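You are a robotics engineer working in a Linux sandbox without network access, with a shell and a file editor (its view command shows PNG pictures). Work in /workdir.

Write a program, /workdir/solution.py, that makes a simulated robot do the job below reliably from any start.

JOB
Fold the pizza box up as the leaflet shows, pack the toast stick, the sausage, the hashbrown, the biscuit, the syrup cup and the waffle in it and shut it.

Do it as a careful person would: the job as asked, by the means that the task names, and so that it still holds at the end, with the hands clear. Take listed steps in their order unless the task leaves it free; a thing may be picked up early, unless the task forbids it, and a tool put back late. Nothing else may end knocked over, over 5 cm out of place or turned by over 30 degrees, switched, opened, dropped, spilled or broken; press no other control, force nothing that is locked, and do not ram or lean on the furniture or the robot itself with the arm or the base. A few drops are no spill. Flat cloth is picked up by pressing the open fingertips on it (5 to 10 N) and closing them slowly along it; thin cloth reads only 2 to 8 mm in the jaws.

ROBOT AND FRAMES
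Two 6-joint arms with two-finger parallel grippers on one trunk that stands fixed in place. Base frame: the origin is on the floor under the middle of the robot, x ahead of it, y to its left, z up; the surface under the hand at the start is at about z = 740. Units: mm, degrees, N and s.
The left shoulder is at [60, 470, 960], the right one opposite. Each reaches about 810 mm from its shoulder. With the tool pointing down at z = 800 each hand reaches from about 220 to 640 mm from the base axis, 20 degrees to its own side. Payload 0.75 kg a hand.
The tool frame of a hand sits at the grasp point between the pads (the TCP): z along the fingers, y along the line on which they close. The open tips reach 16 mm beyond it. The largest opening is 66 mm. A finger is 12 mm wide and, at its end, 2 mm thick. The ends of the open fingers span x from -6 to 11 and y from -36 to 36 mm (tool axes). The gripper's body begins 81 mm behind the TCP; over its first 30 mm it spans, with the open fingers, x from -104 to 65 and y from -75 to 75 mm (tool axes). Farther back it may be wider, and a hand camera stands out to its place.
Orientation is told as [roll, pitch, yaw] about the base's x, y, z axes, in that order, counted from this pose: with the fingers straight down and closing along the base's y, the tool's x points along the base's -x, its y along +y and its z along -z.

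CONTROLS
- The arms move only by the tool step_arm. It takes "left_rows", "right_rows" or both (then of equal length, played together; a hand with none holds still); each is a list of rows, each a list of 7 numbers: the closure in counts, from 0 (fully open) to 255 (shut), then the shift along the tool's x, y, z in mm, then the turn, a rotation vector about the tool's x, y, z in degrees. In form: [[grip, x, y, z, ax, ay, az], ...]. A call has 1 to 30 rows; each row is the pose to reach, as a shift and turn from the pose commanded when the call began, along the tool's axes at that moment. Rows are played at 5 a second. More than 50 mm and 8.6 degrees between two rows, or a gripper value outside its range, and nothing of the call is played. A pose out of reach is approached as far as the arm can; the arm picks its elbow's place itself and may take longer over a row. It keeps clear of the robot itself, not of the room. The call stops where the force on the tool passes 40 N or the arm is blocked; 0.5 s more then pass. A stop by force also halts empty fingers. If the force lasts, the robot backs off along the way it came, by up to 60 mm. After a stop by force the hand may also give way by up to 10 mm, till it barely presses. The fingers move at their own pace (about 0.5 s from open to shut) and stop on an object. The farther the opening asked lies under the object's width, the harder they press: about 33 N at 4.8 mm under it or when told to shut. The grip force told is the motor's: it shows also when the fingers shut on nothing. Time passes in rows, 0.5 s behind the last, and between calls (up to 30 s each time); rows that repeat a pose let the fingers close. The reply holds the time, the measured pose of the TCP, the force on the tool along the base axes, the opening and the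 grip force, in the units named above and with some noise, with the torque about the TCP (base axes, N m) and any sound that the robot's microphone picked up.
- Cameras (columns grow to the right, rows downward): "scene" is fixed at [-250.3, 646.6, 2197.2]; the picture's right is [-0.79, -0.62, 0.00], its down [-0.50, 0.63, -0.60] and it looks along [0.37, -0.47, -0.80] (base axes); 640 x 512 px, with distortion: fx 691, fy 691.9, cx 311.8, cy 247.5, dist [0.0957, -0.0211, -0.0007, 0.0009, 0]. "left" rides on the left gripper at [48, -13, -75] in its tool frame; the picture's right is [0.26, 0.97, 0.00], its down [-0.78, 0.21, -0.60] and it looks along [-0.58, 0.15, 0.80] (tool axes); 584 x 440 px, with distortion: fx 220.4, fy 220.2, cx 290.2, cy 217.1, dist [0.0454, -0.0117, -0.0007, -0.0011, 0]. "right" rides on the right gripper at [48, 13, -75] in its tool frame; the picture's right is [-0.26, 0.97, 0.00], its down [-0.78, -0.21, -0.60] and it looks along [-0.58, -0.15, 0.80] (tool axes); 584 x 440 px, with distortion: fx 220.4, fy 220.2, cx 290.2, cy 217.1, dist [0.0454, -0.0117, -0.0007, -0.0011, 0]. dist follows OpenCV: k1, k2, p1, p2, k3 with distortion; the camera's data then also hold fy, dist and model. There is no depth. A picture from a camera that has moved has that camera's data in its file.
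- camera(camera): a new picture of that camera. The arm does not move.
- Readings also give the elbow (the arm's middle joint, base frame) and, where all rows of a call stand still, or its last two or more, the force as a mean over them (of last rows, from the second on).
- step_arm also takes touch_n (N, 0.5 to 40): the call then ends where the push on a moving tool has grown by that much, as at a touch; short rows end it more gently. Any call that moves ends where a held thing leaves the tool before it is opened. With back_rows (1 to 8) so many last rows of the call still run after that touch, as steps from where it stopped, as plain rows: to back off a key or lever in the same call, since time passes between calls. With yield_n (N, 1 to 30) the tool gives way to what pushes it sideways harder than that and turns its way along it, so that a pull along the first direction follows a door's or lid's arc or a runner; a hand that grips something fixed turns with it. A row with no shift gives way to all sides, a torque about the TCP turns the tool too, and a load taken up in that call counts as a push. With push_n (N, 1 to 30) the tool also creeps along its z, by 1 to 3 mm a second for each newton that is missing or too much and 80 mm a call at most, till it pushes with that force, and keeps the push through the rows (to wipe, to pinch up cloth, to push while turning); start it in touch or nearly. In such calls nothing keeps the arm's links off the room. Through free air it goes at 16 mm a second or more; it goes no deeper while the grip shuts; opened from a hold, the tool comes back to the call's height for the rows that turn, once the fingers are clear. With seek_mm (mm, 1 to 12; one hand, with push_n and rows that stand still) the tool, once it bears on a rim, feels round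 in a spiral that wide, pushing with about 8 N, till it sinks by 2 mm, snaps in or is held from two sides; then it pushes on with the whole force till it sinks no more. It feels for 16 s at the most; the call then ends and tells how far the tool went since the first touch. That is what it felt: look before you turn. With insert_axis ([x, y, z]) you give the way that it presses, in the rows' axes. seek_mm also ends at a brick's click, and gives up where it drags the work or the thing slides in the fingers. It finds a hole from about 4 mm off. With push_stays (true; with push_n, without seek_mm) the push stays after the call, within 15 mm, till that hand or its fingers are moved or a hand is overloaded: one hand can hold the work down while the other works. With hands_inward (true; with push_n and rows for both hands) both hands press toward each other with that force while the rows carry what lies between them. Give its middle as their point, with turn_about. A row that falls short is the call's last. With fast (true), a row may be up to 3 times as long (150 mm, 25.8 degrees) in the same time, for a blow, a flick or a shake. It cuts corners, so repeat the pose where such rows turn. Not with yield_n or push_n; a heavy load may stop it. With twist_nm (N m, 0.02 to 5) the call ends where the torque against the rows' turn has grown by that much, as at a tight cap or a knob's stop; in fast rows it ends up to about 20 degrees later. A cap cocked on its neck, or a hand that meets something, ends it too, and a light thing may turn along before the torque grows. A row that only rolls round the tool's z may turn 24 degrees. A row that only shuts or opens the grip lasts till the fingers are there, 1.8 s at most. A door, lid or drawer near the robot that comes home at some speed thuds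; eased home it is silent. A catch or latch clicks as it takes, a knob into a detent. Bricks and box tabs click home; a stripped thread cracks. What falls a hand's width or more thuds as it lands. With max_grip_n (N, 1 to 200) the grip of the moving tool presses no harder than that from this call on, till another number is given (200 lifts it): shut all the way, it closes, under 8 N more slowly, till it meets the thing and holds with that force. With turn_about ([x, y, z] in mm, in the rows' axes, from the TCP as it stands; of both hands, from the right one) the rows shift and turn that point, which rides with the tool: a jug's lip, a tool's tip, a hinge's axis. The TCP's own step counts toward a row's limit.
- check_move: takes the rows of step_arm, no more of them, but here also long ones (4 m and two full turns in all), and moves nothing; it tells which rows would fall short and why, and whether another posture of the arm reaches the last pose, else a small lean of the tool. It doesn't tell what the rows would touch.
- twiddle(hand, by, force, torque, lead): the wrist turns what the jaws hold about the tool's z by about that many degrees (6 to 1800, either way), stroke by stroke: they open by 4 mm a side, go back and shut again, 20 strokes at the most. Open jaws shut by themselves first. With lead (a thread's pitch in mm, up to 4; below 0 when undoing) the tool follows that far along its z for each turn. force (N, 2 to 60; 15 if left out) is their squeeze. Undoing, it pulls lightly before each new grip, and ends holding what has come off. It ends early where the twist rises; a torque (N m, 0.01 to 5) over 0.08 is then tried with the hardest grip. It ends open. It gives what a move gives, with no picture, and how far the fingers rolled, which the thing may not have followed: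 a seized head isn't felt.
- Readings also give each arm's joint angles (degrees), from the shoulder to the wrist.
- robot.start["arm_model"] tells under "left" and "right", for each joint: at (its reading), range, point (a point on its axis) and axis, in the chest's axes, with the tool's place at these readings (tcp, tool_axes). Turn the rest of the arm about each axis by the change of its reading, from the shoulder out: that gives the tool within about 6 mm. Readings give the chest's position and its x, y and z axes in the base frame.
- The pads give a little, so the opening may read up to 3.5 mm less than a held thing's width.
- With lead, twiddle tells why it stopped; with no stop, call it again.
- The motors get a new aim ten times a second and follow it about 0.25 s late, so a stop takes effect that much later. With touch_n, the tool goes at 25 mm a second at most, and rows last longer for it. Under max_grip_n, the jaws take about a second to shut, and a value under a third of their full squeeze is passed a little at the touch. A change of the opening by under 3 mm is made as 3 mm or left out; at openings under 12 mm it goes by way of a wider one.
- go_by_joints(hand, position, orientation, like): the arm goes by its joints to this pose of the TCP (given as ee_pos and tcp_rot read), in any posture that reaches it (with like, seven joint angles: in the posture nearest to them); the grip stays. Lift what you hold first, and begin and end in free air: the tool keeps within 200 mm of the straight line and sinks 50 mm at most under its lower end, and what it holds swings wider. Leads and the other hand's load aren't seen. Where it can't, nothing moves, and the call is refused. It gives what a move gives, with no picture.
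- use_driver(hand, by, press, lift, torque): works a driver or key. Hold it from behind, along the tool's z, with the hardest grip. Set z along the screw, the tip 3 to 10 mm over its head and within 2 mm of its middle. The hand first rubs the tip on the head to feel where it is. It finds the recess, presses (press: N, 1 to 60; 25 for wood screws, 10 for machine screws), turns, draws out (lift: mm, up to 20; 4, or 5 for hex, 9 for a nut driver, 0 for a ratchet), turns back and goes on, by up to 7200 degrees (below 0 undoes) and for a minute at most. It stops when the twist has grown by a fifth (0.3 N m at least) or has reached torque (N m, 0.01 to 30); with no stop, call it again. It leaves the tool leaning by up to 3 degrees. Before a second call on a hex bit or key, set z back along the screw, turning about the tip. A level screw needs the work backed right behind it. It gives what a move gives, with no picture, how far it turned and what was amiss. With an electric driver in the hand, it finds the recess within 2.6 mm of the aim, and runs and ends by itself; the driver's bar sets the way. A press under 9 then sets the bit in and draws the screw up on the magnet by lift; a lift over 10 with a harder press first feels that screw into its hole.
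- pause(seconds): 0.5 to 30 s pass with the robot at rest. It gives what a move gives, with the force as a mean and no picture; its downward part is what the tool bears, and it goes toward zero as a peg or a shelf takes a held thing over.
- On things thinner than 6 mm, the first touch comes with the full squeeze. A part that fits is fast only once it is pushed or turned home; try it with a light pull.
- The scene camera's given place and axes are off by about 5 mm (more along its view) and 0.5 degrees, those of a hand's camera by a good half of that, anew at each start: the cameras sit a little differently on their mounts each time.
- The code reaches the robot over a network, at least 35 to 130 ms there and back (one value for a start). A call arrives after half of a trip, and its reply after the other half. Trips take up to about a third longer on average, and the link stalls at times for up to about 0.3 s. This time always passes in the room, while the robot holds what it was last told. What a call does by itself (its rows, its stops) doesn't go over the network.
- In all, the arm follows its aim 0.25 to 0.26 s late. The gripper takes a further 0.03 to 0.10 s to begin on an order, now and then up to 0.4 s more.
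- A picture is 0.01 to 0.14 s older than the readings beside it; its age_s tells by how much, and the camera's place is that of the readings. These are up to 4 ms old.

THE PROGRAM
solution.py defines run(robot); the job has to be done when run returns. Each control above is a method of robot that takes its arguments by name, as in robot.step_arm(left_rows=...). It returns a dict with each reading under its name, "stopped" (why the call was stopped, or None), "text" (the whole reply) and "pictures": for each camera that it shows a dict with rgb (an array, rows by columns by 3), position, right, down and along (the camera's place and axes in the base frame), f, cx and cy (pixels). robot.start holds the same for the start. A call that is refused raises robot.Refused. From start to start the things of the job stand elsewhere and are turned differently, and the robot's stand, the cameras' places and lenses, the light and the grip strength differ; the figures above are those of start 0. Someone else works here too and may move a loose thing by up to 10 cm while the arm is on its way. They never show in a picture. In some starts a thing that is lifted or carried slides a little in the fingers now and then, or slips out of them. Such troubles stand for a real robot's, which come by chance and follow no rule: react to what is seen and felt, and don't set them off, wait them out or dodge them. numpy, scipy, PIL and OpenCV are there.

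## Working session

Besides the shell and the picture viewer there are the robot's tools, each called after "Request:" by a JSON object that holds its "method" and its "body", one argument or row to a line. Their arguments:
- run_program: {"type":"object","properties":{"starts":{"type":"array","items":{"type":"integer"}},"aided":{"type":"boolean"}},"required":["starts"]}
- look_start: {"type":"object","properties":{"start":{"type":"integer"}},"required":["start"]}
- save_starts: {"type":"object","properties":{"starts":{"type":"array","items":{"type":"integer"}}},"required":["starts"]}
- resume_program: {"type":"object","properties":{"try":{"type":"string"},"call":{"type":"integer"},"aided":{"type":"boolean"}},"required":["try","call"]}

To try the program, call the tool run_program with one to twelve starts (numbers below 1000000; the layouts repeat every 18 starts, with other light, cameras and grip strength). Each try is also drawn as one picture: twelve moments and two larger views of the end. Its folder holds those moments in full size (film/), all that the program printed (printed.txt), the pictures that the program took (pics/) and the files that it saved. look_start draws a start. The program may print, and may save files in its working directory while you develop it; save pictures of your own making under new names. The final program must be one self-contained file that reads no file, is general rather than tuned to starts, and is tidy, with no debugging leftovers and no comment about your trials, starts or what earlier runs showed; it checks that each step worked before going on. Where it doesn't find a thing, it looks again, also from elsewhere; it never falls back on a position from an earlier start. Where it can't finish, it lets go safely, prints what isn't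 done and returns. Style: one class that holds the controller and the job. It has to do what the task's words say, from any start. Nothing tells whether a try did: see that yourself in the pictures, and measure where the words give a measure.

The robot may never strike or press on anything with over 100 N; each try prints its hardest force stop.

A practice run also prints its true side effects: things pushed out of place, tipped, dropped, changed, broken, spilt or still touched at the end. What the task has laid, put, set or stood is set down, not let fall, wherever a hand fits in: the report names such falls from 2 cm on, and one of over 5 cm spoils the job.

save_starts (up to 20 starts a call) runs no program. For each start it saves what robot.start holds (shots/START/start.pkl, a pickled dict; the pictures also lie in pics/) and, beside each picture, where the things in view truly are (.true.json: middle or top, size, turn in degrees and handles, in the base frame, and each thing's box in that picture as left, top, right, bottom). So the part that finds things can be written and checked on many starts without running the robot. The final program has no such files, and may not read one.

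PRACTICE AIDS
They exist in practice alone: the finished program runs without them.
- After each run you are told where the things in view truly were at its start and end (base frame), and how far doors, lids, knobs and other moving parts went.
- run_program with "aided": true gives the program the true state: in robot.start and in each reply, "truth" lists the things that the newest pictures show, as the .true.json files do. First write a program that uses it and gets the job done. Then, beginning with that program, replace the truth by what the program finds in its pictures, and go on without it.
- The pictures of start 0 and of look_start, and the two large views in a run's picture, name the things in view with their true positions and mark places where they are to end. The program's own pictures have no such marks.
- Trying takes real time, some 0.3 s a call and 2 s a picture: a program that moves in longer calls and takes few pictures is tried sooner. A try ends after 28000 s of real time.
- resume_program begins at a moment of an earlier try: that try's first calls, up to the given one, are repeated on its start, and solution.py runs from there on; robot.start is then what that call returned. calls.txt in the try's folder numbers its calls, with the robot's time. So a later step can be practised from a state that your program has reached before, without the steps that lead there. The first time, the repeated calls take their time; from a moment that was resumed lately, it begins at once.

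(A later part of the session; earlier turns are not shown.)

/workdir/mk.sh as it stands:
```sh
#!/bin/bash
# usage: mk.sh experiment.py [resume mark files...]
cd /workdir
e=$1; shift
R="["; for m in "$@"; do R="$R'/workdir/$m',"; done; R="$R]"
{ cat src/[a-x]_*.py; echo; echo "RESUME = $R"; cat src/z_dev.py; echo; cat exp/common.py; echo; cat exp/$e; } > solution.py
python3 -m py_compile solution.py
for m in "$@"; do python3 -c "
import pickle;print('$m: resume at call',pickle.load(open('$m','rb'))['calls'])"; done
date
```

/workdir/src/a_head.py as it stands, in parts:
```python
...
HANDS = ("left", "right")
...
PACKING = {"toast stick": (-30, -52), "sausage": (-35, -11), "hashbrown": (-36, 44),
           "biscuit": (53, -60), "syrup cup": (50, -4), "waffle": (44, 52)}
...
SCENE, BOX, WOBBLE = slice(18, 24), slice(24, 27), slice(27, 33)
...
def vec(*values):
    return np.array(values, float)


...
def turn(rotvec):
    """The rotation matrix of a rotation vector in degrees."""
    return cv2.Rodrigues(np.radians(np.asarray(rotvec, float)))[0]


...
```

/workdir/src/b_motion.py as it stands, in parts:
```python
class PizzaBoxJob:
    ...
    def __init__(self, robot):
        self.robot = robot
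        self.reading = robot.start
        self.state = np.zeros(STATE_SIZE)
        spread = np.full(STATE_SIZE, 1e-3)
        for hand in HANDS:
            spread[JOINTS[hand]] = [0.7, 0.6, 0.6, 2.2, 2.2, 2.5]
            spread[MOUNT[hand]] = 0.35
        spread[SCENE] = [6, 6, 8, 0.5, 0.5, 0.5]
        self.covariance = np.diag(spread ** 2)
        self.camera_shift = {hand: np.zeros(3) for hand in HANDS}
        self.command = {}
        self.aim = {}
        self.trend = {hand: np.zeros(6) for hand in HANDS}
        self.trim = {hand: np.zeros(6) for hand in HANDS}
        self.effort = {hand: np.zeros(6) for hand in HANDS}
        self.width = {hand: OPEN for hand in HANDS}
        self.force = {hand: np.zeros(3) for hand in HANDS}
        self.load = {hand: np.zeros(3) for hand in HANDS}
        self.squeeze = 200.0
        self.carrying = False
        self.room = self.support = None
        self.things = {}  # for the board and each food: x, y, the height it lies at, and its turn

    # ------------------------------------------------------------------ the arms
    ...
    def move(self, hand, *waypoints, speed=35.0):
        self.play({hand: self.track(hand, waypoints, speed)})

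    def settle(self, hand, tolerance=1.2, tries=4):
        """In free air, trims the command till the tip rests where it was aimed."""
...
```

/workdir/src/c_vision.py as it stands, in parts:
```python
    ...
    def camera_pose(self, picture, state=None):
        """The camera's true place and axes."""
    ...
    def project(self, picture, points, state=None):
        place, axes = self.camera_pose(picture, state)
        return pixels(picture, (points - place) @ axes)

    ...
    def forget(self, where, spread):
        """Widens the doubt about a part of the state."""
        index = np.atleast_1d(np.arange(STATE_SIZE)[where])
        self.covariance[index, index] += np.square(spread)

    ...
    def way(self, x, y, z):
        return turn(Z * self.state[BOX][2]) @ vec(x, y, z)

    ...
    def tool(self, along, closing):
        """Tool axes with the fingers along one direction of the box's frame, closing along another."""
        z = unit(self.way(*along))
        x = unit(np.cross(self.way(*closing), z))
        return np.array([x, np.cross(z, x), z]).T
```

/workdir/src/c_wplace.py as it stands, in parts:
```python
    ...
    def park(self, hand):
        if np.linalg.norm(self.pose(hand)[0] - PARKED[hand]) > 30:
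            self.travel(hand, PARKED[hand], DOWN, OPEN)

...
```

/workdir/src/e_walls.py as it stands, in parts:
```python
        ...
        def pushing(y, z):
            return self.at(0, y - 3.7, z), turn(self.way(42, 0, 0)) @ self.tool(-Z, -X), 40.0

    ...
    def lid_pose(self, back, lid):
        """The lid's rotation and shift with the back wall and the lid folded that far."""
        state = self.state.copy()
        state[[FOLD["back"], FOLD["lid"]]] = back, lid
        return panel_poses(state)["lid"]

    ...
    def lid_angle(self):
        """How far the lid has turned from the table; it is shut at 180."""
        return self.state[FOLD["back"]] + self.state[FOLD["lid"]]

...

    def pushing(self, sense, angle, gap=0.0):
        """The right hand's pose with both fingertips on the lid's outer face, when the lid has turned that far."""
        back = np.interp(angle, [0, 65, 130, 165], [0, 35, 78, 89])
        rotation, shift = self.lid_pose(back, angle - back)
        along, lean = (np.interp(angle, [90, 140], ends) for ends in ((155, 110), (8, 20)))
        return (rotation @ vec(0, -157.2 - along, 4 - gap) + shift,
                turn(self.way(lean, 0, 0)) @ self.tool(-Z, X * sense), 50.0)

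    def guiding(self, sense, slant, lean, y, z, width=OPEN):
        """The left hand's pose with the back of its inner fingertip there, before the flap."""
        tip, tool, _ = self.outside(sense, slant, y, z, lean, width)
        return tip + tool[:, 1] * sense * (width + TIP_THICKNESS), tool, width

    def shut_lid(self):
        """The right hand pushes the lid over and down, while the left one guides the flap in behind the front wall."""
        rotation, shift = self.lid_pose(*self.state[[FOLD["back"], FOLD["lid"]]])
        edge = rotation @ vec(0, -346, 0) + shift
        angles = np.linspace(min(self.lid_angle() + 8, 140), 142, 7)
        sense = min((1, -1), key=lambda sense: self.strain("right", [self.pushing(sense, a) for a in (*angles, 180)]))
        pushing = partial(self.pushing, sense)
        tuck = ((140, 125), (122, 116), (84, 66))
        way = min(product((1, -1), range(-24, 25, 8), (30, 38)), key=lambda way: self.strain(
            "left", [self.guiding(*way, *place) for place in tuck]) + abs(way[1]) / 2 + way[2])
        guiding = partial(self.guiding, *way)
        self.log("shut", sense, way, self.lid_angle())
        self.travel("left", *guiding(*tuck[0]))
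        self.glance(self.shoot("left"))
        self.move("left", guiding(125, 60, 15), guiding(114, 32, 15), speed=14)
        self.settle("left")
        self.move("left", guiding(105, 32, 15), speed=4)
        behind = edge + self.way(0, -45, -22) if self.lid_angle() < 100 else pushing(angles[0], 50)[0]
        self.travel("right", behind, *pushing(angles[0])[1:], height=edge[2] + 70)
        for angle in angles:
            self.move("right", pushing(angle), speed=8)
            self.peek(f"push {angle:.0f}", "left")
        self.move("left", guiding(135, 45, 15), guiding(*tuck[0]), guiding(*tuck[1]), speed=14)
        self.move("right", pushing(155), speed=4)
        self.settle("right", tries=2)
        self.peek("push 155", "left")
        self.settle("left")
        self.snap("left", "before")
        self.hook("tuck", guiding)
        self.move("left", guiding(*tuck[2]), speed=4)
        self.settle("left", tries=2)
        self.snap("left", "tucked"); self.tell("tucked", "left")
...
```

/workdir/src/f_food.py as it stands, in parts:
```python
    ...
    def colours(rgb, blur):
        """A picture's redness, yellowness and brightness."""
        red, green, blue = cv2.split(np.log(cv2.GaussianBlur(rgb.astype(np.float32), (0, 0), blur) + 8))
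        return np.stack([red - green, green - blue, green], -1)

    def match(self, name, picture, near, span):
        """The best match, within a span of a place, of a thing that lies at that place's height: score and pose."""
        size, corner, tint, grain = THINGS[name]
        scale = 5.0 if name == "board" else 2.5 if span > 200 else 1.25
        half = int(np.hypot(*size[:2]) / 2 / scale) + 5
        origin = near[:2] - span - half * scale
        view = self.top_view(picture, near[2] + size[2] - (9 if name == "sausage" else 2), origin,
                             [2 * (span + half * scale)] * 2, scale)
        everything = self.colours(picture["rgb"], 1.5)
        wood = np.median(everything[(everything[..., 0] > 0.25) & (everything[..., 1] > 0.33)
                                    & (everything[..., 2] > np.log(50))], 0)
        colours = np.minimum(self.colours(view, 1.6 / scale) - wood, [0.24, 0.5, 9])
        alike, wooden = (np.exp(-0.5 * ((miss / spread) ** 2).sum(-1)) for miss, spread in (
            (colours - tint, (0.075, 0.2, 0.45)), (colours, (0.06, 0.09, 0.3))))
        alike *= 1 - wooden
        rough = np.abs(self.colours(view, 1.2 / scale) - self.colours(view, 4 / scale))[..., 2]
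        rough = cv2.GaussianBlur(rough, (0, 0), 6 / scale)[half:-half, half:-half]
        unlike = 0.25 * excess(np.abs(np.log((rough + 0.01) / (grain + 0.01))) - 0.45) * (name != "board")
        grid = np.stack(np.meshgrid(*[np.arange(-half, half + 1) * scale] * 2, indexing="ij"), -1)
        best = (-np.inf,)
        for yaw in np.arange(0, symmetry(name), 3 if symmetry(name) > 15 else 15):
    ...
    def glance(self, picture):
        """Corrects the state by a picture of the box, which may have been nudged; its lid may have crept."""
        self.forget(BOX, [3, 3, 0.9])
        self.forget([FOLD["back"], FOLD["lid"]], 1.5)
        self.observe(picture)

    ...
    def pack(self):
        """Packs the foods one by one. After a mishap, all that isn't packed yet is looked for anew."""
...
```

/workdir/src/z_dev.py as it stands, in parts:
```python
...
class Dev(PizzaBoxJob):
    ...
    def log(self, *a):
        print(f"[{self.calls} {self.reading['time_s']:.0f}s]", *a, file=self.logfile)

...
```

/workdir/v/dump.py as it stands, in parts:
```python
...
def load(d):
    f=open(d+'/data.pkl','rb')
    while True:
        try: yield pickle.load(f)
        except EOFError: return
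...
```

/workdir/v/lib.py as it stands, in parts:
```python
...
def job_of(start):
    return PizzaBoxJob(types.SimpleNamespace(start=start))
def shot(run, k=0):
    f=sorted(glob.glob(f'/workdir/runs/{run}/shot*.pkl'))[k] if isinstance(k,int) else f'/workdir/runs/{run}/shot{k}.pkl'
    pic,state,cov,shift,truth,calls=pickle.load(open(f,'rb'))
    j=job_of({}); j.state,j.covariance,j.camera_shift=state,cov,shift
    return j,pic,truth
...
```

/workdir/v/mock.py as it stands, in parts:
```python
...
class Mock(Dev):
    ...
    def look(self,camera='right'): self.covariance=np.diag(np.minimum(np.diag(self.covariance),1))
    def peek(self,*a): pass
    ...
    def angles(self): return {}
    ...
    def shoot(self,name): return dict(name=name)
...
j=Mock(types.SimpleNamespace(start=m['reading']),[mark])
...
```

```bash
cd /workdir; cat src/z_dev.py exp/common.py exp/e21.py exp/e17.py exp/e13.py; cat v/lib.py; cat lg2.sh
```

```text
import pickle, traceback, time
PEEK = True
np.set_printoptions(suppress=True, precision=1, linewidth=220)
NAMES = {"pizza box front wall": "front", "pizza box wall top": "top", "pizza box inner wall": "inner",
         "pizza box back wall": "back", "pizza box lid": "lid", "pizza box lid flap": "flap"}
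for a_, b_ in (("left", "far"), ("right", "near")):
    NAMES.update({f"pizza box {a_} side": b_, f"pizza box {a_} front ear": b_ + " front ear",
                  f"pizza box {a_} back ear": b_ + " back ear", f"pizza box {a_} lid wing": b_ + " wing"})
SHORT = {n: "".join(w[0] for w in n.split()).upper() if " " in n else n for n in CREASES}


def overlay(job, picture, path):
    im = picture["rgb"].copy()
    k = 2
    im = cv2.resize(im, None, fx=k, fy=k, interpolation=cv2.INTER_CUBIC)
    eye, axes = job.camera_pose(picture)
    pts = job.edge_points(job.state, EDGE_PLACE + Z * 1.5)
    ah = (pts - eye) @ axes
    ok = (np.hypot(ah[:, 0], ah[:, 1]) < 1.9 * ah[:, 2]) & ~job.hidden(eye, pts, job.state)
    for u in job.project(picture, pts)[ok]:
        if np.abs(u).max() < 2000:
            cv2.circle(im, tuple(np.round((u + .5) * k - .5).astype(int)), 1, (255, 0, 0), -1)
    cv2.imwrite(path, im[..., ::-1])


class Dev(PizzaBoxJob):
    def __init__(self, robot, resume=None):
        super().__init__(robot)
        self.calls, self.truth, self.shots = 0, {}, 0
        if resume:
            marks = [pickle.load(open(path, "rb")) for path in resume]
            self.__dict__.update(min(marks, key=lambda m: abs(m["reading"]["time_s"] - robot.start.get("time_s", 0))
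                                     + np.abs(vec(*m["reading"]["right_ee_pos"]) - robot.start.get("right_ee_pos", 0)).sum()))
            self.reading = robot.start if "left_ee_pos" in robot.start else self.reading
        self.robot = robot
        self.take_truth(robot.start)
        self.logfile = open("log.txt", "w", buffering=1)

    def take_truth(self, reply):
        for t in reply.get("truth", []):
            self.truth[t["name"]] = dict(t, call=self.calls)

    def log(self, *a):
        print(f"[{self.calls} {self.reading['time_s']:.0f}s]", *a, file=self.logfile)

    def call(self, control, **arguments):
        reply = super().call(control, **arguments)
        self.calls += 1
        self.take_truth(reply)
        if control == "step_arm":
            self.datafile = getattr(self, "datafile", None) or open("data.pkl", "wb")
            pickle.dump(({k: v for k, v in reply.items() if k.startswith(("left", "right", "time"))}, arguments, dict(self.command),
                         dict(self.aim), dict(self.force), dict(self.trend), self.state[:12].copy()), self.datafile); self.datafile.flush()
        extra = [l for l in reply["text"].split("\n") if not l.startswith(("left", "right", "chest", "time", "taken", "stops so far"))]
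        if extra:
            self.log("NOTE", extra)
        return reply

    def shoot(self, name):
        picture = super().shoot(name)
        self.shots += 1
        self.last_picture = picture
        pickle.dump((picture, self.state.copy(), self.covariance.copy(), self.camera_shift, dict(self.truth), self.calls),
                    open(f"shot{self.calls:04d}.pkl", "wb"))
        return picture

    def mark(self, name):
        d = {k: v for k, v in self.__dict__.items() if k not in ("robot", "logfile", "datafile", "send", "hook", "last_picture", "outside_")}
        pickle.dump(d, open(f"mark_{name}.pkl", "wb"))
        self.log("MARK", name, "call", self.calls)

    def hook(self, *a):
        pass

    def angles(self):
        return {NAMES[n]: t["now"] for n, t in self.truth.items() if n in NAMES and t["call"] == self.calls}

    def true_box(self):
        t = self.truth["pizza box"]
        return vec(*t["centre"][:2], wrap(t["yaw"] - 180))

    def tell(self, label, hand="right"):
        p, r = self.pose(hand)
        t = self.truth.get("pizza box")
        self.log(label, "tip", self.local(p), "err", self.local(p) - self.local(forward(hand, self.aim[hand])[0]),
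                 "w", self.reading[hand + "_width"], "gf", self.reading[hand + "_gripper_force"],
                 "F", vec(*self.reading[hand + "_contact_force"]) @ turn(Z * self.state[BOX][2]),
                 "box", t and (*map(int, t["centre"]), int(wrap(t["yaw"] - 180)), t["tilt"]),
                 " ".join(f"{SHORT[n]}={a:.0f}" for n, a in self.angles().items() if abs(a) > 0.7))

    def peek(self, label, camera="right"):
        if PEEK and not self.angles():
            self.snap(camera, label.replace(" ", "_"))
        self.tell(label)

    def sync(self, camera="scene"):
        """dev: take box pose and folds from the truth"""
        if camera: self.shoot(camera)
        a = self.angles()
        for n, v in a.items():
            self.state[FOLD[n]] = v
        s = self.state.copy(); s[BOX] = self.true_box()
        self.state[BOX] = s[BOX] + vec(0, -3, -0.6)
        self.log("sync", self.state[BOX], {SHORT[n]: round(v) for n, v in a.items() if abs(v) > 1})

    def observe(self, picture, *a, **k):
        if getattr(self, "cheat", False):
            for n, t in self.truth.items():
                if n in NAMES:
                    i = FOLD[NAMES[n]]
                    self.state[i] = t["now"]; self.covariance[i, :] = self.covariance[:, i] = 0; self.covariance[i, i] = 0.5
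        return super().observe(picture, *a, **k)

    def seen(self, picture, fit):
        keep, self.state = self.state, fit.state
        overlay(self, picture, f"ov_{self.calls:04d}_look.png")
        sd = np.sqrt(np.diag(fit.covariance))
        self.log("look", picture["name"], f"{fit.right}/{fit.wrong}", "d", self.state[BOX] - self.true_box() if self.truth else self.state[BOX],
                 " ".join(f"{SHORT[n]}={self.state[FOLD[n]]:.0f}~{sd[FOLD[n]]:.0f}/{self.angles().get(n, np.nan):.0f}" for n in CREASES
                          if sd[FOLD[n]] > 5 or np.sqrt(self.covariance[FOLD[n], FOLD[n]]) > 5 or abs(self.angles().get(n, self.state[FOLD[n]]) - self.state[FOLD[n]]) > 3))
        self.state = keep

    def spotted(self, name, picture, score, pose):
        t = self.truth.get(name)
        self.log("spot", name, picture["name"], f"{score:.2f}", "at", self.local(pose[:3]), int(wrap(pose[3] - self.state[BOX][2], 180)),
                 *(("err", pose[:2] - t["centre"][:2], round(pose[2] - t["foot_top_z"][0], 1), int(wrap(pose[3] - t["yaw"], symmetry(name))), "tilt", t["tilt"], "" if t["call"] == self.calls else "old") if t else ()))

    def snap(self, camera, name=None):
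        picture = self.shoot(camera)
        keep = self.state.copy()
        for n, a in self.angles().items():
            self.state[FOLD[n]] = a
        overlay(self, picture, f"ov_{self.calls:04d}_{name or camera}.png")
        self.state = keep
        return picture


def run(robot):
    job = Dev(robot, RESUME)
    try:
        experiment(job)
    except Exception:
        job.log(traceback.format_exc())
        print(traceback.format_exc()[-120:])
    job.mark("end")


def slow(j, every=1):
    """dev: log every few rows"""
    def send(batch, send=j.send):
        n = send(batch[:every])
        h = next(iter(batch[0]))
        p, r = j.pose(h); w = j.reading[h + "_width"]; t = j.truth["pizza box"]
        j.log("   row", j.local(p - r[:, 1] * w / 2), j.local(p + r[:, 1] * w / 2), "w", w, "cmd %.1f" % batch[n - 1][h][2], "gf", j.reading[h + "_gripper_force"],
              "F", vec(*j.reading[h + "_contact_force"]) @ turn(Z * j.state[BOX][2]), t["centre"], t["tilt"],
              " ".join(f"{SHORT[n]}={a:.0f}" for n, a in j.angles().items() if abs(a) > 0.7))
        return n
    j.send = send
def experiment(j):
    for hand in HANDS: j.trim[hand][:] = 0; j.anchor(hand)
    j.sync("right"); j.cheat = True
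    j.relocate()
    j.make_room(lambda spot: j.back_cost(spot) + 3 * excess(np.abs((spot(0, 1) - spot(0, 0))[:, 0]) * 57 - 12))
    j.travel("right", j.at(0, -200, 150), DOWN)
    pose = j.pin_tray()
    tool = j.tool(-Z, X if j.strain("right", [(j.at(0, -340, 14), j.tool(-Z, X))]) < j.strain("right", [(j.at(0, -340, 14), j.tool(-Z, -X))]) else -X)
    j.travel("right", j.at(0, -315, 16), tool, 40)
    for y in (-358, -366, -374, -380):
        j.move("right", (j.at(0, y, 16), tool), speed=4); j.peek(f"unbend {y}")
        j.call("pause", seconds=6)
        j.move("right", (j.at(0, -330, 16), tool), speed=8); j.snap("right"); j.tell("unbent")
        if j.angles().get("flap", 0) < 68: break
    j.move("right", (j.at(0, -310, 90), tool), speed=15)
    j.state[FOLD["flap"]] = j.angles().get("flap", 62)
    for side in SIDES: j.tuck_ear(side)
    j.raise_back()
    j.move("left", pose(8), speed=4); j.move("left", pose(75), speed=20)
    j.cheat = False
    j.mark("back")
    try:
        j.pack()
    except Exception:
        j.log(traceback.format_exc()); j.let_go()
    for hand in HANDS: j.park(hand)
    j.snap("scene")
    j.mark("packed")
    j.shut_lid()
    j.call("pause", seconds=10); j.peek("rested", "left")
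    j.snap("left", "end")
    for hand in HANDS: j.park(hand)
    j.look("scene"); j.log("lid", j.lid_angle())
def home(j):
    def turned(spot):
        a = spot(0, 1) - spot(0, 0)
        yaw = np.degrees(np.arctan2(-a[:, 0], a[:, 1])) % 360
        return 3 * np.where(yaw > 270, 0, yaw) + 0.2 * np.linalg.norm(spot(0, -80) - [400, -400], axis=1)
    j.relocate()
    for k in range(5):
        if -40 < wrap(j.state[BOX][2]) < 40: break
        goal, wall, _ = j.best_place([turned])
        j.shift(wall, goal); j.relocate(); j.tell("shifted")

def experiment(j):
    j.sync("right"); j.cheat = True
    home(j)
    j.make_room(j.front_cost)
    for side in SIDES:
        j.shift(side, j.state[BOX].copy())
    j.relocate(); j.tell("ready")
    j.park("right")
    j.survey_left()
    j.mark("ready")
    def hook(name, outside=None, pushing=None):
        if name == "up":
            j.snap("scene"); j.mark("up"); return
        if name == "pinched":
            j.snap("left", "pinched"); j.snap("scene"); return
        j.snap("right", "pushed"); j.snap("scene"); j.mark("pushed")
        def top(): return j.angles().get("top", 0)
        def tips(): return [j.local(p)[1:] for p in j.fingertips("left", 1)]
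        j.squeeze = 200.0
        pose = outside(103, 32, 48, 22)[:2]
        for push in (10, 14, 18, 22, 26, 30, 32, 32, 32, 32, 32):
            try:
                j.move("left", (*pose, 0, j.way(0, -4, -push)), speed=1); j.grip("left", 0, rows=5)
            except Failed as e:
                j.log(e); break
            j.tell(f"press {push} {tips()}", "left")
            if top() > 87: break
        j.snap("left", "seated"); j.snap("right", "seated"); j.snap("scene")
        j.move("left", (*pose, 0, j.way(0, -3, -3)), speed=1); j.tell("eased", "left")
        j.move("right", pushing(80, 20), speed=4); j.tell("right back")
        j.move("right", pushing(30, 60), speed=14); j.tell("right off")
        j.move("left", outside(108, 32, 48, 45), speed=4); j.tell("loose", "left")
        j.move("left", outside(135, 75, 45, 50), speed=12); j.tell("left off", "left")
    j.hook = hook
    j.fold_front()
    j.park("left"); j.relocate(); j.snap('scene'); j.tell("latched")
def experiment(j):
    j.get_ready()
    j.fold_sides()
    def hook(name):
        if name == "ear" and not hasattr(j, "slowed"):
            j.slowed = True; slow(j, 2)
        if name == "ear end": j.__dict__.pop("send", None)
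    j.hook = hook
    j.fold_ears()
    j.bend_inner_wall()
    j.fold_wings()
import glob,pickle,sys,json,types
exec(''.join(open(f).read()+'\n' for f in sorted(glob.glob('/workdir/src/[a-x]_*.py'))))
np.set_printoptions(suppress=True, precision=2, linewidth=200)
def job_of(start):
    return PizzaBoxJob(types.SimpleNamespace(start=start))
def shot(run, k=0):
    f=sorted(glob.glob(f'/workdir/runs/{run}/shot*.pkl'))[k] if isinstance(k,int) else f'/workdir/runs/{run}/shot{k}.pkl'
    pic,state,cov,shift,truth,calls=pickle.load(open(f,'rb'))
    j=job_of({}); j.state,j.covariance,j.camera_shift=state,cov,shift
    return j,pic,truth
def truth_of(k):
    d=json.load(open(glob.glob(f'/workdir/shots/{k}/pics/*scene.true.json')[0]))
    return {t['name']:t for t in (d if isinstance(d,list) else d['things'])}
#!/bin/bash
# lg2.sh rundir from [to] [drop-pattern] [width]
grep -v '^ ' /workdir/runs/$1/log.txt | awk -F'[[ ]' -v a=${2:-0} -v b=${3:-9999} '$2>=a && $2<=b' | sed -E "s/ +/ /g; s/\[ /[/g; s/ \]/]/g; s/, 74[12],/,/; s/, 0\)/)/; s/the commanded pose.*//; s/^\[([0-9]+) [0-9]+s\]/\1/; s/, /,/g; s/ box / /; s/ (${4:-NBE|FBE|FW|NW|flap})=[0-9]+//g; s/ tip \[[^]]*\]//" | cut -c1-${5:-170}
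grep -A40 Traceback /workdir/runs/$1/log.txt | grep -E 'line|Error|Failed' | tail -5 | cut -c1-150
```

```bash
cd /workdir; cp -r src src_old10; python3 - <<'E'
s=open('src/e_walls.py').read()
a=s.index("    def pushing(self, sense, angle, gap=0.0):"); b=s.index("    def guiding(")
s=s[:a]+'''    def pushing(self, sense, angle, gap=0.0):
        """The right hand's pose with both fingertips on the lid's outer face, when the lid has turned that far.
        They slide down to the lid's crease and then away from it, which draws the back wall upright."""
        back = np.interp(angle, [0, 65, 112, 135, 155], [0, 35, 68, 85, 90])
        rotation, shift = self.lid_pose(back, angle - back)
        along = np.interp(angle, [90, 102, 112, 120, 142, 174], [155, 115, 60, 55, 75, 110])
        return (rotation @ vec(0, -157.2 - along, 4 - gap) + shift,
                turn(self.way(np.interp(angle, [90, 112], [8, 20]), 0, 0)) @ self.tool(-Z, X * sense), 50.0)

'''+s[b:]
s=s.replace("angles = np.linspace(min(self.lid_angle() + 8, 140), 142, 7)","angles = [angle for angle in (60, 75, 90, 102, 112, 120, 128, 135) if angle > self.lid_angle() + 5] + [142]")
s=s.replace('''            self.move("right", pushing(angle), speed=8)
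            self.peek(f"push {angle:.0f}", "left")
''','''            self.move("right", pushing(angle), speed=8)
            self.settle("right", 2.5, tries=1 + (angle == angles[0]))
            self.peek(f"push {angle:.0f}", "left")
''')
s=s.replace('''        self.glance(self.shoot("left"))
''','''        self.forget(BOX, [5, 5, 1.5])
        self.look("left")
''')
open('src/e_walls.py','w').write(s)
e=open('exp/e21.py').read()
a=e.index("    try:\n        j.pack()"); b=e.index("    j.shut_lid()")
open('exp/e22.py','w').write(e[:a]+"    for hand in HANDS: j.park(hand)\n    j.look('scene')\n"+e[b:])
E
./mk.sh e22.py runs/061_start12/mark_end.pkl; python3 v/mock.py runs/061_start12/mark_end.pkl 2>&1 | tail -5; tail -3 /tmp/mock/log.txt | cut -c1-200
```

```text
runs/061_start12/mark_end.pkl: resume at call 628
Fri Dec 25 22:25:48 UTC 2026
calls 708 time 1577
[680 1481s] MARK back call 680
[682 1491s] shut -1 (1, 0, 30) 65.0
[708 1577s] lid 179.0
```

Request:
{"method": "resume_program", "body": {
  "try": "061_start12",
  "call": 628,
  "aided": true
}}

```text
start 12: the program ran to its end; ended at 1590 s after 105 calls; force stops 0; side effects: go box lid is still touched; picture: runs/071_start12/film.png
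truly, at the start (base frame, mm): pizza box middle [543.0, -251.0, 741.0], turned -175.0 degrees; toast stick middle [453.0, 91.0, 762.0], turned -35.0 degrees; pizza box inside top [543.0, -253.0, 743.0], turned -175.0 degrees; sausage middle [481.0, 145.0, 762.0], turned -40.0 degrees; hashbrown middle [501.0, 230.0, 760.0], turned 51.0 degrees; biscuit middle [573.0, 176.0, 764.0], turned -37.0 degrees; syrup cup middle [558.0, 306.0, 763.0], turned -37.0 degrees; waffle middle [625.0, 246.0, 760.0], turned -34.0 degrees; pizza box right front ear middle [410.0, -134.0, 741.0], turned to -0.0 degrees (shut 90.0, open 0.0); serving board middle [522.0, 183.0, 746.0], turned -37.0 degrees; pizza box inner wall middle [528.0, -64.0, 741.0], turned to -0.0 degrees (shut 90.0, open 0.0); pizza box wall top middle [531.0, -94.0, 741.0], turned to -0.0 degrees (shut 90.0, open 0.0); pizza box front wall middle [533.0, -123.0, 741.0], turned to -0.0 degrees (shut 90.0, open 0.0); pizza box right side middle [420.0, -261.0, 741.0], turned to 0.0 degrees (shut 90.0, open 0.0); pizza box left front ear middle [656.0, -114.0, 741.0], turned to -0.0 degrees (shut 90.0, open 0.0); pizza box right back ear middle [431.0, -388.0, 741.0], turned to 0.0 degrees (shut 90.0, open 0.0)
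truly, at the end (base frame, mm): pizza box middle [360.0, 54.0, 750.0], turned -172.0 degrees; toast stick middle [476.0, 159.0, 762.0], turned -38.0 degrees; pizza box inside top [360.0, 52.0, 751.0], turned -172.0 degrees; sausage middle [496.0, 174.0, 762.0], turned -38.0 degrees; hashbrown middle [507.0, 247.0, 760.0], turned 53.0 degrees; biscuit middle [580.0, 195.0, 764.0], turned -36.0 degrees; syrup cup middle [562.0, 325.0, 763.0], turned -35.0 degrees; waffle middle [631.0, 266.0, 760.0], turned -32.0 degrees; pizza box back wall middle [375.0, -60.0, 769.0], turned to 63.4 degrees (shut 90.0, open 0.0); pizza box right back ear middle [306.0, -51.0, 769.0], turned to 95.3 degrees (shut 90.0, open 0.0); pizza box wall top middle [344.0, 149.0, 807.0], turned to 84.1 degrees (shut 90.0, open 0.0); pizza box left back ear middle [439.0, -34.0, 774.0], turned to 92.5 degrees (shut 90.0, open 0.0); pizza box left side middle [454.0, 66.0, 780.0], turned to 90.8 degrees (shut 90.0, open 0.0); pizza box inner wall middle [346.0, 146.0, 781.0], turned to 95.1 degrees (shut 90.0, open 0.0); pizza box front wall middle [345.0, 153.0, 780.0], turned to 89.5 degrees (shut 90.0, open 0.0); pizza box lid middle [367.0, -33.0, 879.0], turned to 53.6 degrees (shut 90.0, open 0.0)
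truly, parts that move: pizza box right front ear turns from 90 (shut) to 0 (open) degrees: -0 at the start, -0 to -0 on the way, -0 at the end; pizza box inner wall turns from 90 (shut) to 0 (open) degrees: -0 at the start, -0 to 95.1 on the way, 95.1 at the end; pizza box wall top turns from 90 (shut) to 0 (open) degrees: -0 at the start, -0 to 86 on the way, 84.1 at the end; pizza box front wall turns from 90 (shut) to 0 (open) degrees: -0 at the start, -0 to 90.5 on the way, 89.5 at the end; pizza box right side turns from 90 (shut) to 0 (open) degrees: 0 at the start, 0 to 89 on the way, 89 at the end; pizza box left front ear turns from 90 (shut) to 0 (open) degrees: -0 at the start, -0 to -0 on the way, -0 at the end; pizza box right back ear turns from 90 (shut) to 0 (open) degrees: 0 at the start, 0 to 95.5 on the way, 95.3 at the end; pizza box left back ear turns from 90 (shut) to 0 (open) degrees: 73.7 at the start, 73.6 to 148.3 on the way, 92.5 at the end
 raise Failed(f"the {hand} hand finds nothing to press on")
<run_path>.Failed: the right hand finds nothing to press on
```

```bash
cd /workdir; sed -n '/MARK back/,$p' runs/071_start12/log.txt | cut -c1-230 | sed -E 's/ +/ /g'; ls runs/071_start12/*.png | tail -22
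```

```text
[690 1505s] MARK back call 690
[693 1516s] look scene 206/0 d [-3.3 -2.2 -0.5] lid=28~3/nan
[693 1516s] shut -1 (1, 0, 30) 61.16749933740901
[695 1522s] look left 38/1 d [-3.7 -3. -0.4] 
[702 1539s] push 75 tip [ 0.9 -181.2 189.9] err [ 0.9 -0.6 0.7] w 49.0 gf 0.1 F [ 1.7 0.2 -0.5] box (397, -97, 741, 5, 0) inner=94 top=86 front=90 lid=42 flap=65 NW=92 FW=101 far=89
[703 1542s] push 90 tip [ -0.8 -133.8 201. ] err [-0.8 -0.9 0.3] w 49.0 gf 0.0 F [-2.3 -1.5 -1.1] box (397, -97, 741, 5, 0) inner=94 top=86 front=90 lid=46 flap=65 NW=92 FW=101 far=89
[704 1544s] push 102 tip [ 0.8 -103.4 162. ] err [ 0.8 -1.2 -0.2] w 49.0 gf 0.0 F [1.8 0.9 0. ] box (397, -97, 741, 5, 0) inner=94 top=86 front=90 lid=51 flap=65 NW=92 FW=101 far=89
[705 1547s] push 112 tip [ 1.5 -98.7 108.3] err [ 1.5 -1.1 0.5] w 49.0 gf 0.0 F [ 0.5 -0.8 -0.5] box (397, -97, 741, 5, 0) inner=94 top=86 front=90 lid=60 NW=92 FW=101 back=60 FBE=93
[707 1549s] push 120 tip [ 5.9 -92.6 105.5] err [ 5.9 -5.3 4.1] w 48.7 gf 0.1 F [ 0.5 -6.1 8.2] box (400, -94, 741, 5, 0) inner=94 top=86 front=90 lid=60 NW=91 FW=101 back=62 FBE=99
[709 1552s] push 128 tip [ 7.9 -83.7 105.2] err [ 7.9 -12.6 1.4] w 49.0 gf 0.2 F [ -0.1 -11.2 8.4] box (402, -90, 741, 5, 0) inner=94 top=85 front=90 lid=59 NW=91 FW=101 back=66 FBE=110
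[711 1555s] push 135 tip [ 12.2 -73.1 104.9] err [ 12.2 -17.1 1.2] w 49.6 gf 1.6 F [ -1.4 -17.8 16.5] box (406, -85, 741, 5, 0) inner=94 top=85 front=90 lid=57 NW=90 FW=101 back=70 FBE=121
[713 1557s] push 142 tip [ 10.7 -53.9 102.6] err [10.7 -9.8 1.3] w 48.7 gf 0.1 F [ 2.7 -14.4 11. ] box (407, -81, 741, 3, 0) inner=94 top=85 front=90 lid=53 NW=89 FW=101 back=80 FBE=148
[717 1565s] push 155 tip [-13. -6.5 92.4] err [-13. 13.1 -0.2] w 49.0 gf 0.1 F [ 0.2 0.2 -0.1] box (381, 22, 749, -2, 3) inner=95 top=84 front=90 NBE=95 lid=50 FW=101 back=62 FBE=93
[721 1571s] tucked tip [ 0.2 114.6 48.6] err [0.2 0. 0.3] w 65.4 gf 0.1 F [-0.4 0. -1. ] box (381, 22, 749, -2, 3) inner=95 top=84 front=90 lid=50 FW=101 back=62 FBE=93 far=91
[722 1573s] push 162 tip [-11.3 4.8 86.1] err [-11.3 13.4 1.3] w 49.0 gf 0.1 F [ 0.6 -0.3 0.9] box (372, 30, 751, 3, 5) inner=95 top=84 front=90 lid=55 FW=101 back=60 FBE=93 far=91
[723 1575s] push 168 tip [-13.7 13.5 75.9] err [-13.7 13.3 -0.4] w 49.0 gf 0.1 F [ 0.5 -0.9 -1.5] box (364, 40, 749, 6, 3) inner=95 top=84 NBE=95 lid=54 FW=101 back=60 FBE=93 far=91
[724 1577s] push 174 tip [-14.4 20.9 65.5] err [-14.4 12.7 -0.7] w 49.0 gf 0.0 F [-0.1 0. -1.4] box (361, 50, 749, 8, 3) inner=95 NBE=95 lid=52 NW=90 FW=101 back=62 FBE=92 far=91
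[726 1580s] left off tip [-14.5 20.9 65.7] err [-14.5 12.7 -0.5] w 49.0 gf 0.1 F [ 0.1 -0.6 -0.8] box (361, 50, 749, 8, 3) inner=95 top=84 front=90 NBE=95 lid=52 back=62 FBE=92 far=91
[733 1590s] Traceback (most recent call last):
 File "solution.py", line 2008, in run
 experiment(job)
 ~~~~~~~~~~^^^^^
 File "solution.py", line 2051, in experiment
 j.shut_lid()
 ~~~~~~~~~~^^
 File "solution.py", line 1531, in shut_lid
 self.press("right", pushing(180), 6)
 ~~~~~~~~~~^^^^^^^^^^^^^^^^^^^^^^^^^^
 File "solution.py", line 565, in press
 raise Failed(f"the {hand} hand finds nothing to press on")
<run_path>.Failed: the right hand finds nothing to press on

[733 1590s] MARK end call 733
runs/071_start12/film.png
runs/071_start12/ov_0633_look.png
runs/071_start12/ov_0639_look.png
runs/071_start12/ov_0651_right.png
runs/071_start12/ov_0693_look.png
runs/071_start12/ov_0695_look.png
runs/071_start12/ov_0719_before.png
runs/071_start12/ov_0721_tucked.png
runs/071_start12/ov_0725_in.png
```

```bash
cd /workdir; cat > v/t1.py <<'E'
exec(open('/workdir/v/lib.py').read())
import os
fs=sorted(glob.glob('runs/070_start12/shot*.pkl'))
n=0
for f in fs:
    k=os.path.basename(f)[4:8]
    if not 698<=int(k)<=900: continue
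    j,p,t=shot('070_start12',k)
    e=j.colours(p['rgb'],1.5)
    w=(e[...,0]>0.25)&(e[...,1]>0.33)&(e[...,2]>np.log(50))
    c=(e[...,0]+e[...,1]<0.4)&(e[...,2]>np.log(90))
    print(k,p['name'],'wood %.2f'%w.mean(),np.median(e[w],0) if w.any() else None,'card %.2f'%c.mean(),np.median(e[c],0) if c.any() else None,'mean %.0f'%p['rgb'].mean())
E
python3 v/t1.py | head -34; grep -E "spot|plan|RETRY" runs/070_start12/log.txt | sed -E 's/ +/ /g' | cut -c1-130 | head -42
```

```text
0700 scene wood 0.37 [0.35 0.41 4.39] card 0.24 [0.08 0.1  4.83] mean 80
0702 left wood 0.21 [0.39 0.42 4.65] card 0.18 [0.12 0.11 5.3 ] mean 84
0710 left wood 0.13 [0.37 0.41 4.42] card 0.33 [0.1  0.07 5.03] mean 84
0722 left wood 0.10 [0.37 0.42 4.43] card 0.40 [0.11 0.09 4.94] mean 86
0726 right wood 0.07 [0.35 0.47 4.31] card 0.18 [0.02 0.04 4.79] mean 54
0733 right wood 0.05 [0.36 0.69 4.26] card 0.26 [0.04 0.06 4.65] mean 58
0744 scene wood 0.37 [0.35 0.41 4.4 ] card 0.23 [0.08 0.1  4.82] mean 80
0747 right wood 0.06 [0.35 0.47 4.3 ] card 0.18 [0.02 0.03 4.78] mean 54
0758 right wood 0.04 [0.35 0.69 4.34] card 0.33 [0.04 0.06 4.69] mean 64
0768 scene wood 0.37 [0.35 0.41 4.39] card 0.23 [0.08 0.1  4.82] mean 80
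0771 right wood 0.07 [0.35 0.47 4.33] card 0.19 [0.02 0.03 4.77] mean 55
0781 right wood 0.05 [0.36 0.69 4.33] card 0.33 [0.04 0.06 4.69] mean 64
0792 scene wood 0.37 [0.35 0.41 4.4 ] card 0.23 [0.08 0.1  4.82] mean 80
0795 right wood 0.06 [0.35 0.47 4.31] card 0.19 [0.02 0.03 4.78] mean 54
0805 right wood 0.04 [0.36 0.69 4.26] card 0.26 [0.04 0.06 4.65] mean 58
0818 scene wood 0.37 [0.35 0.41 4.4 ] card 0.23 [0.08 0.1  4.82] mean 80
0821 right wood 0.06 [0.35 0.47 4.37] card 0.24 [0.02 0.03 4.74] mean 59
0831 right wood 0.05 [0.35 0.68 4.29] card 0.28 [0.04 0.06 4.67] mean 60
0842 scene wood 0.37 [0.35 0.41 4.4 ] card 0.23 [0.08 0.1  4.82] mean 79
0845 right wood 0.05 [0.35 0.48 4.19] card 0.14 [0.02 0.03 4.74] mean 48
0853 right wood 0.05 [0.35 0.69 4.3 ] card 0.30 [0.04 0.06 4.67] mean 61
0865 scene wood 0.37 [0.35 0.41 4.4 ] card 0.23 [0.08 0.1  4.82] mean 79
0868 right wood 0.05 [0.35 0.48 4.28] card 0.18 [0.02 0.03 4.74] mean 53
0878 right wood 0.05 [0.35 0.68 4.31] card 0.31 [0.04 0.06 4.67] mean 62
0889 scene wood 0.37 [0.35 0.41 4.4 ] card 0.23 [0.08 0.1  4.82] mean 79
0891 left wood 0.19 [0.4  0.47 4.48] card 0.22 [0.12 0.1  5.13] mean 77
[700 1524s] spot toast stick scene 0.61 at [ 76.7 174.5 12. ] -41 err [-0.5 -3.5] 0.0 -1 tilt 0 
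[700 1524s] spot sausage scene 0.51 at [108.9 226.9 12. ] -44 err [-1. -2.5] 0.0 1 tilt 0 
[700 1524s] spot hashbrown scene 0.68 at [136. 307.3 12. ] 45 err [-1. -5.] 0.0 0 tilt 0 
[700 1524s] spot biscuit scene 0.64 at [200.7 243.9 12. ] -5 err [-3. -8.5] 0.0 7 tilt 0 
[700 1524s] spot syrup cup scene 0.59 at [200.1 379.5 12. ] -5 err [-0.5 -3.5] 0.0 7 tilt 0 
[700 1524s] spot waffle scene 0.45 at [253.7 304.5 12. ] 48 err [ -7.5 -13.5] 0.0 -2 tilt 0 
[700 1524s] plan 54 toast stick left [180. -12. 0.] [180. -12. 0.] [-18.4 34.7 3. ]
[702 1533s] spot toast stick left 0.45 at [ 74.1 173.4 12. ] -41 err [-3. -4.8] 0.0 -1 tilt 0 
[710 1548s] spot toast stick left 0.21 at [-16. 33.3 69.1] -50 err [-2.5 -4.2] -4.9 -2 tilt 1 
[722 1565s] spot toast stick left 0.50 at [-17.4 32.1 3. ] -50 err [-4.8 -3.5] 0.0 0 tilt 0 
[722 1565s] plan 1 toast stick right [0. 0. 0.] [180. 0. 0.] [-30. -52. 3.]
[726 1579s] spot toast stick right 0.46 at [-17.4 32.1 3. ] -50 err [-4.8 -3.5] 0.0 0 tilt 0 
[733 1593s] spot toast stick right 0.07 at [-30.1 -53.2 70. ] -2 err [-5. -4.7] 3.0 -2 tilt 0 
[741 1608s] RETRY toast stick the box isn't where it was
[744 1616s] spot toast stick scene 0.61 at [-18.6 31. 3. ] -50 err [-4. -2.8] 0.0 -1 tilt 0 
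[744 1616s] spot sausage scene 0.49 at [108. 226.9 12. ] -44 err [-2.2 -2.5] 0.0 1 tilt 0 
[744 1616s] spot hashbrown scene 0.67 at [135.1 306. 12. ] 45 err [-2.2 -6.2] 0.0 0 tilt 0 
[744 1616s] spot biscuit scene 0.64 at [199.9 243.8 12. ] -5 err [-4.2 -8.5] 0.0 7 tilt 0 
[744 1616s] spot syrup cup scene 0.57 at [201.7 377.9 12. ] -5 err [ 0.8 -4.8] 0.0 7 tilt 0 
[744 1616s] spot waffle scene 0.46 at [255.3 302.9 12. ] 51 err [ -6.2 -14.8] 0.0 1 tilt 0 
[744 1616s] plan 1 toast stick right [0. 0. 0.] [180. 0. 0.] [-30. -52. 3.]
[747 1628s] spot toast stick right 0.46 at [-18.7 29.8 3. ] -50 err [-4. -4.] 0.0 -1 tilt 0 
[758 1647s] spot toast stick right 0.07 at [-31.5 -54.4 70. ] -2 err [-5.3 -6. ] 5.0 -3 tilt 0 
[765 1661s] RETRY toast stick the box isn't where it was
[768 1669s] spot toast stick scene 0.60 at [-18.6 29.9 3. ] -50 err [-4. -3.] 0.0 0 tilt 0 
[768 1669s] spot sausage scene 0.49 at [108.1 226.9 12. ] -44 err [-2.2 -2.5] 0.0 1 tilt 0 
[768 1669s] spot hashbrown scene 0.68 at [135.2 306.1 12. ] 45 err [-2.2 -6.2] 0.0 0 tilt 0 
[768 1669s] spot biscuit scene 0.64 at [199.9 243.9 12. ] -5 err [-4.2 -8.5] 0.0 7 tilt 0 
[768 1669s] spot syrup cup scene 0.57 at [201.8 378. 12. ] -5 err [ 0.8 -4.8] 0.0 7 tilt 0 
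[768 1669s] spot waffle scene 0.46 at [255.4 302.9 12. ] 51 err [ -6.2 -14.8] 0.0 1 tilt 0 
[768 1669s] plan 1 toast stick right [0. 0. 0.] [180. 0. 0.] [-30. -52. 3.]
[771 1681s] spot toast stick right 0.46 at [-18.8 28.6 3. ] -50 err [-4. -4.2] 0.0 0 tilt 0 
[781 1699s] spot toast stick right 0.08 at [-34. -54.2 70. ] -2 err [-5.8 -5.1] 3.0 -2 tilt 0 
[789 1714s] RETRY toast stick the box isn't where it was
[792 1722s] spot toast stick scene 0.60 at [-18.7 30. 3. ] -50 err [-3. -3.] 0.0 -1 tilt 0 
[792 1722s] spot sausage scene 0.49 at [108. 227. 12.] -44 err [-2.2 -2.5] 0.0 1 tilt 0 
[792 1722s] spot hashbrown scene 0.68 at [135.1 306.2 12. ] 45 err [-2.2 -6.2] 0.0 0 tilt 0 
[792 1722s] spot biscuit scene 0.63 at [199.8 244. 12. ] -5 err [-4.2 -8.5] 0.0 7 tilt 0 
[792 1722s] spot syrup cup scene 0.57 at [201.7 378.1 12. ] -5 err [ 0.8 -4.8] 0.0 7 tilt 0 
[792 1722s] spot waffle scene 0.45 at [254. 303.2 12. ] 48 err [ -7.5 -14.8] 0.0 -2 tilt 0 
[792 1722s] plan 1 toast stick right [0. 0. 0.] [180. 0. 0.] [-30. -52. 3.]
[795 1734s] spot toast stick right 0.46 at [-20.1 28.8 3. ] -50 err [-4.2 -4.2] 0.0 -1 tilt 0 
```

```bash
cd /workdir; python3 - <<'E'
s=open('src/f_food.py').read()
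old=s[s.index('        everything = self.colours(picture["rgb"], 1.5)'):s.index('        alike, wooden =')]
s=s.replace(old,'''        colours = np.minimum(self.colours(view, 1.6 / scale) - self.wood[picture["name"]], [0.24, 0.5, 9])
''')
s=s.replace('''    def match(self, name''','''    def learn_wood(self, pictures):
        """Notes the colour of the table's wood in a camera's pictures."""
        colours = np.array([self.colours(picture["rgb"], 1.5) for picture in pictures])
        wooden = (colours[..., 0] > 0.25) & (colours[..., 1] > 0.33) & (colours[..., 2] > np.log(50))
        self.wood[pictures[0]["name"]] = np.median(colours[wooden], 0)

    def match(self, name''')
open('src/f_food.py','w').write(s)
s=open('src/b_motion.py').read()
s=s.replace("        self.room = self.support = None\n","        self.room = self.support = None\n        self.wood = {}\n")
open('src/b_motion.py','w').write(s)
E
cat > v/t2.py <<'E'
exec(open('/workdir/v/lib.py').read())
import os
run='070_start12'
wood={}
for r in ('061_start12',):
    for f in sorted(glob.glob(f'runs/{r}/shot*.pkl')):
        p=pickle.load(open(f,'rb'))[0]; wood.setdefault(p['name'],[]).append(p)
j0=job_of({})
for n,ps in wood.items():
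    print(n,len(ps),[ (j0.learn_wood([p]),j0.wood[n])[1] for p in ps[:7]])
    j0.learn_wood(ps[:6])
print(j0.wood)
res={}
for f in sorted(glob.glob(f'runs/{run}/shot*.pkl')):
    k=os.path.basename(f)[4:8]
    if not 698<=int(k)<=1268: continue
    j,p,t=shot(run,k); j.wood=j0.wood
    if p['name']=='scene' and int(k)>705: continue
    for n in PACKING:
        if n in t and t[n]['call']==int(k):
            near=vec(*t[n]['centre'][:2],t[n]['foot_top_z'][0])+vec(-4,-4,0)
            eye,ax=j.camera_pose(p)
            if np.linalg.norm(near-eye)>260 and p['name']!='scene': continue
            u=j.project(p,near[None]+Z*15)[0]
            if not(30<u[0]<550 and 30<u[1]<410): continue
            sc,pose=j.match(n,p,near,15 if near[2]>770 else 60)
            oth=max(j.match(o,p,pose,25)[0] for o in PACKING if o!=n)
            res.setdefault((n,p['name'],'held' if near[2]>770 else 'tray' if near[2]<748 else 'board'),[]).append((k,sc,oth,np.linalg.norm(pose[:2]-near[:2])))
for key,v in sorted(res.items()):
    print(key,len(v),' '.join(f'{k}:{a:.2f}/{b:.2f}/{e:.0f}' for k,a,b,e in v[::max(1,len(v)//5)]))
E
python3 v/t2.py
```

```text
right 10 [array([0.32, 0.39, 4.43], dtype=float32), array([0.3 , 0.39, 4.63], dtype=float32), array([0.33, 0.42, 4.36], dtype=float32), array([0.34, 0.42, 4.32], dtype=float32), array([0.33, 0.42, 4.37], dtype=float32), array([0.31, 0.37, 4.27], dtype=float32), array([0.32, 0.38, 4.35], dtype=float32)]
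left 8 [array([0.38, 0.42, 4.62], dtype=float32), array([0.39, 0.41, 4.44], dtype=float32), array([0.37, 0.38, 4.71], dtype=float32), array([0.36, 0.37, 4.64], dtype=float32), array([0.39, 0.41, 4.58], dtype=float32), array([0.39, 0.4 , 4.51], dtype=float32), array([0.38, 0.39, 4.43], dtype=float32)]
scene 5 [array([0.35, 0.41, 4.38], dtype=float32), array([0.35, 0.41, 4.38], dtype=float32), array([0.35, 0.41, 4.38], dtype=float32), array([0.35, 0.41, 4.38], dtype=float32), array([0.35, 0.41, 4.38], dtype=float32)]
{'right': array([0.32, 0.4 , 4.4 ], dtype=float32), 'left': array([0.38, 0.4 , 4.55], dtype=float32), 'scene': array([0.35, 0.41, 4.38], dtype=float32)}
('biscuit', 'left', 'board') 13 0702:0.03/0.16/35 0952:0.66/0.09/7 1053:0.64/0.08/7 1104:0.64/0.08/8 1151:0.65/0.08/7 1201:0.64/0.09/7 1250:0.58/0.09/7
('biscuit', 'scene', 'board') 1 0700:0.64/0.07/4
('hashbrown', 'left', 'board') 15 0702:0.60/0.28/5 1038:0.70/0.33/3 1065:0.80/0.40/4 1140:0.76/0.38/4 1211:0.75/0.37/5
('hashbrown', 'left', 'held') 1 0963:0.69/0.38/4
('hashbrown', 'left', 'tray') 1 0975:0.64/0.33/3
('hashbrown', 'right', 'board') 1 1001:0.72/0.32/4
('hashbrown', 'right', 'held') 2 0989:0.51/0.29/12 1010:0.44/0.21/3
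('hashbrown', 'right', 'tray') 1 0980:0.63/0.34/4
('hashbrown', 'scene', 'board') 1 0700:0.69/0.24/3
('sausage', 'left', 'board') 2 0702:0.37/0.14/1 0891:0.25/0.01/3
('sausage', 'left', 'held') 1 0901:0.03/0.05/20
('sausage', 'left', 'tray') 18 0912:0.22/0.15/2 0950:0.39/0.25/6 1038:0.32/0.08/4 1065:0.17/0.21/5 1140:0.20/0.18/6 1211:0.19/0.19/6
('sausage', 'right', 'held') 1 0932:0.15/0.11/4
('sausage', 'right', 'tray') 8 0921:0.30/0.15/2 0941:0.25/0.31/3 0943:0.33/0.32/5 0945:0.50/0.31/6 0980:0.24/0.08/8 0989:0.27/0.14/15 1001:0.27/0.09/5 1010:0.26/0.10/12
('sausage', 'scene', 'board') 1 0700:0.49/0.11/3
('syrup cup', 'left', 'board') 2 0952:0.41/0.07/8 1028:0.38/0.06/8
('syrup cup', 'left', 'held') 1 1038:0.25/0.32/2
('syrup cup', 'left', 'tray') 11 1048:0.26/0.18/2 1065:0.02/0.12/39 1115:0.02/0.15/44 1161:0.02/0.13/44 1211:0.03/0.15/45 1258:0.02/0.15/41
('syrup cup', 'scene', 'board') 1 0700:0.57/0.06/4
('toast stick', 'left', 'board') 1 0702:0.49/0.23/2
('toast stick', 'left', 'held') 1 0710:0.19/0.20/0
('toast stick', 'left', 'tray') 18 0722:0.50/0.21/2 0950:0.48/0.23/4 1038:0.35/0.59/18 1065:0.45/0.51/26 1140:0.42/0.48/25 1211:0.41/0.46/27
('toast stick', 'right', 'held') 7 0733:0.36/0.20/1 0758:0.41/0.21/1 0781:0.41/0.21/1 0805:0.35/0.19/1 0831:0.38/0.20/0 0853:0.38/0.20/2 0878:0.39/0.21/0
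('toast stick', 'right', 'tray') 16 0726:0.54/0.25/1 0795:0.55/0.26/0 0868:0.54/0.26/1 0941:0.52/0.27/1 0980:0.32/0.60/11 1010:0.33/0.29/20
('toast stick', 'scene', 'board') 1 0700:0.62/0.30/3
('waffle', 'left', 'board') 11 0952:0.06/0.05/33 1053:0.38/0.11/4 1104:0.40/0.13/5 1151:0.37/0.11/5 1201:0.37/0.12/5 1250:0.40/0.14/5
('waffle', 'left', 'held') 9 1065:0.17/0.32/14 1089:0.18/0.40/11 1115:0.20/0.35/11 1140:0.20/0.37/12 1161:0.17/0.33/14 1187:0.18/0.35/11 1211:0.19/0.36/12 1236:0.20/0.36/13 1258:0.20/0.35/11
('waffle', 'scene', 'board') 1 0700:0.46/0.18/10
```

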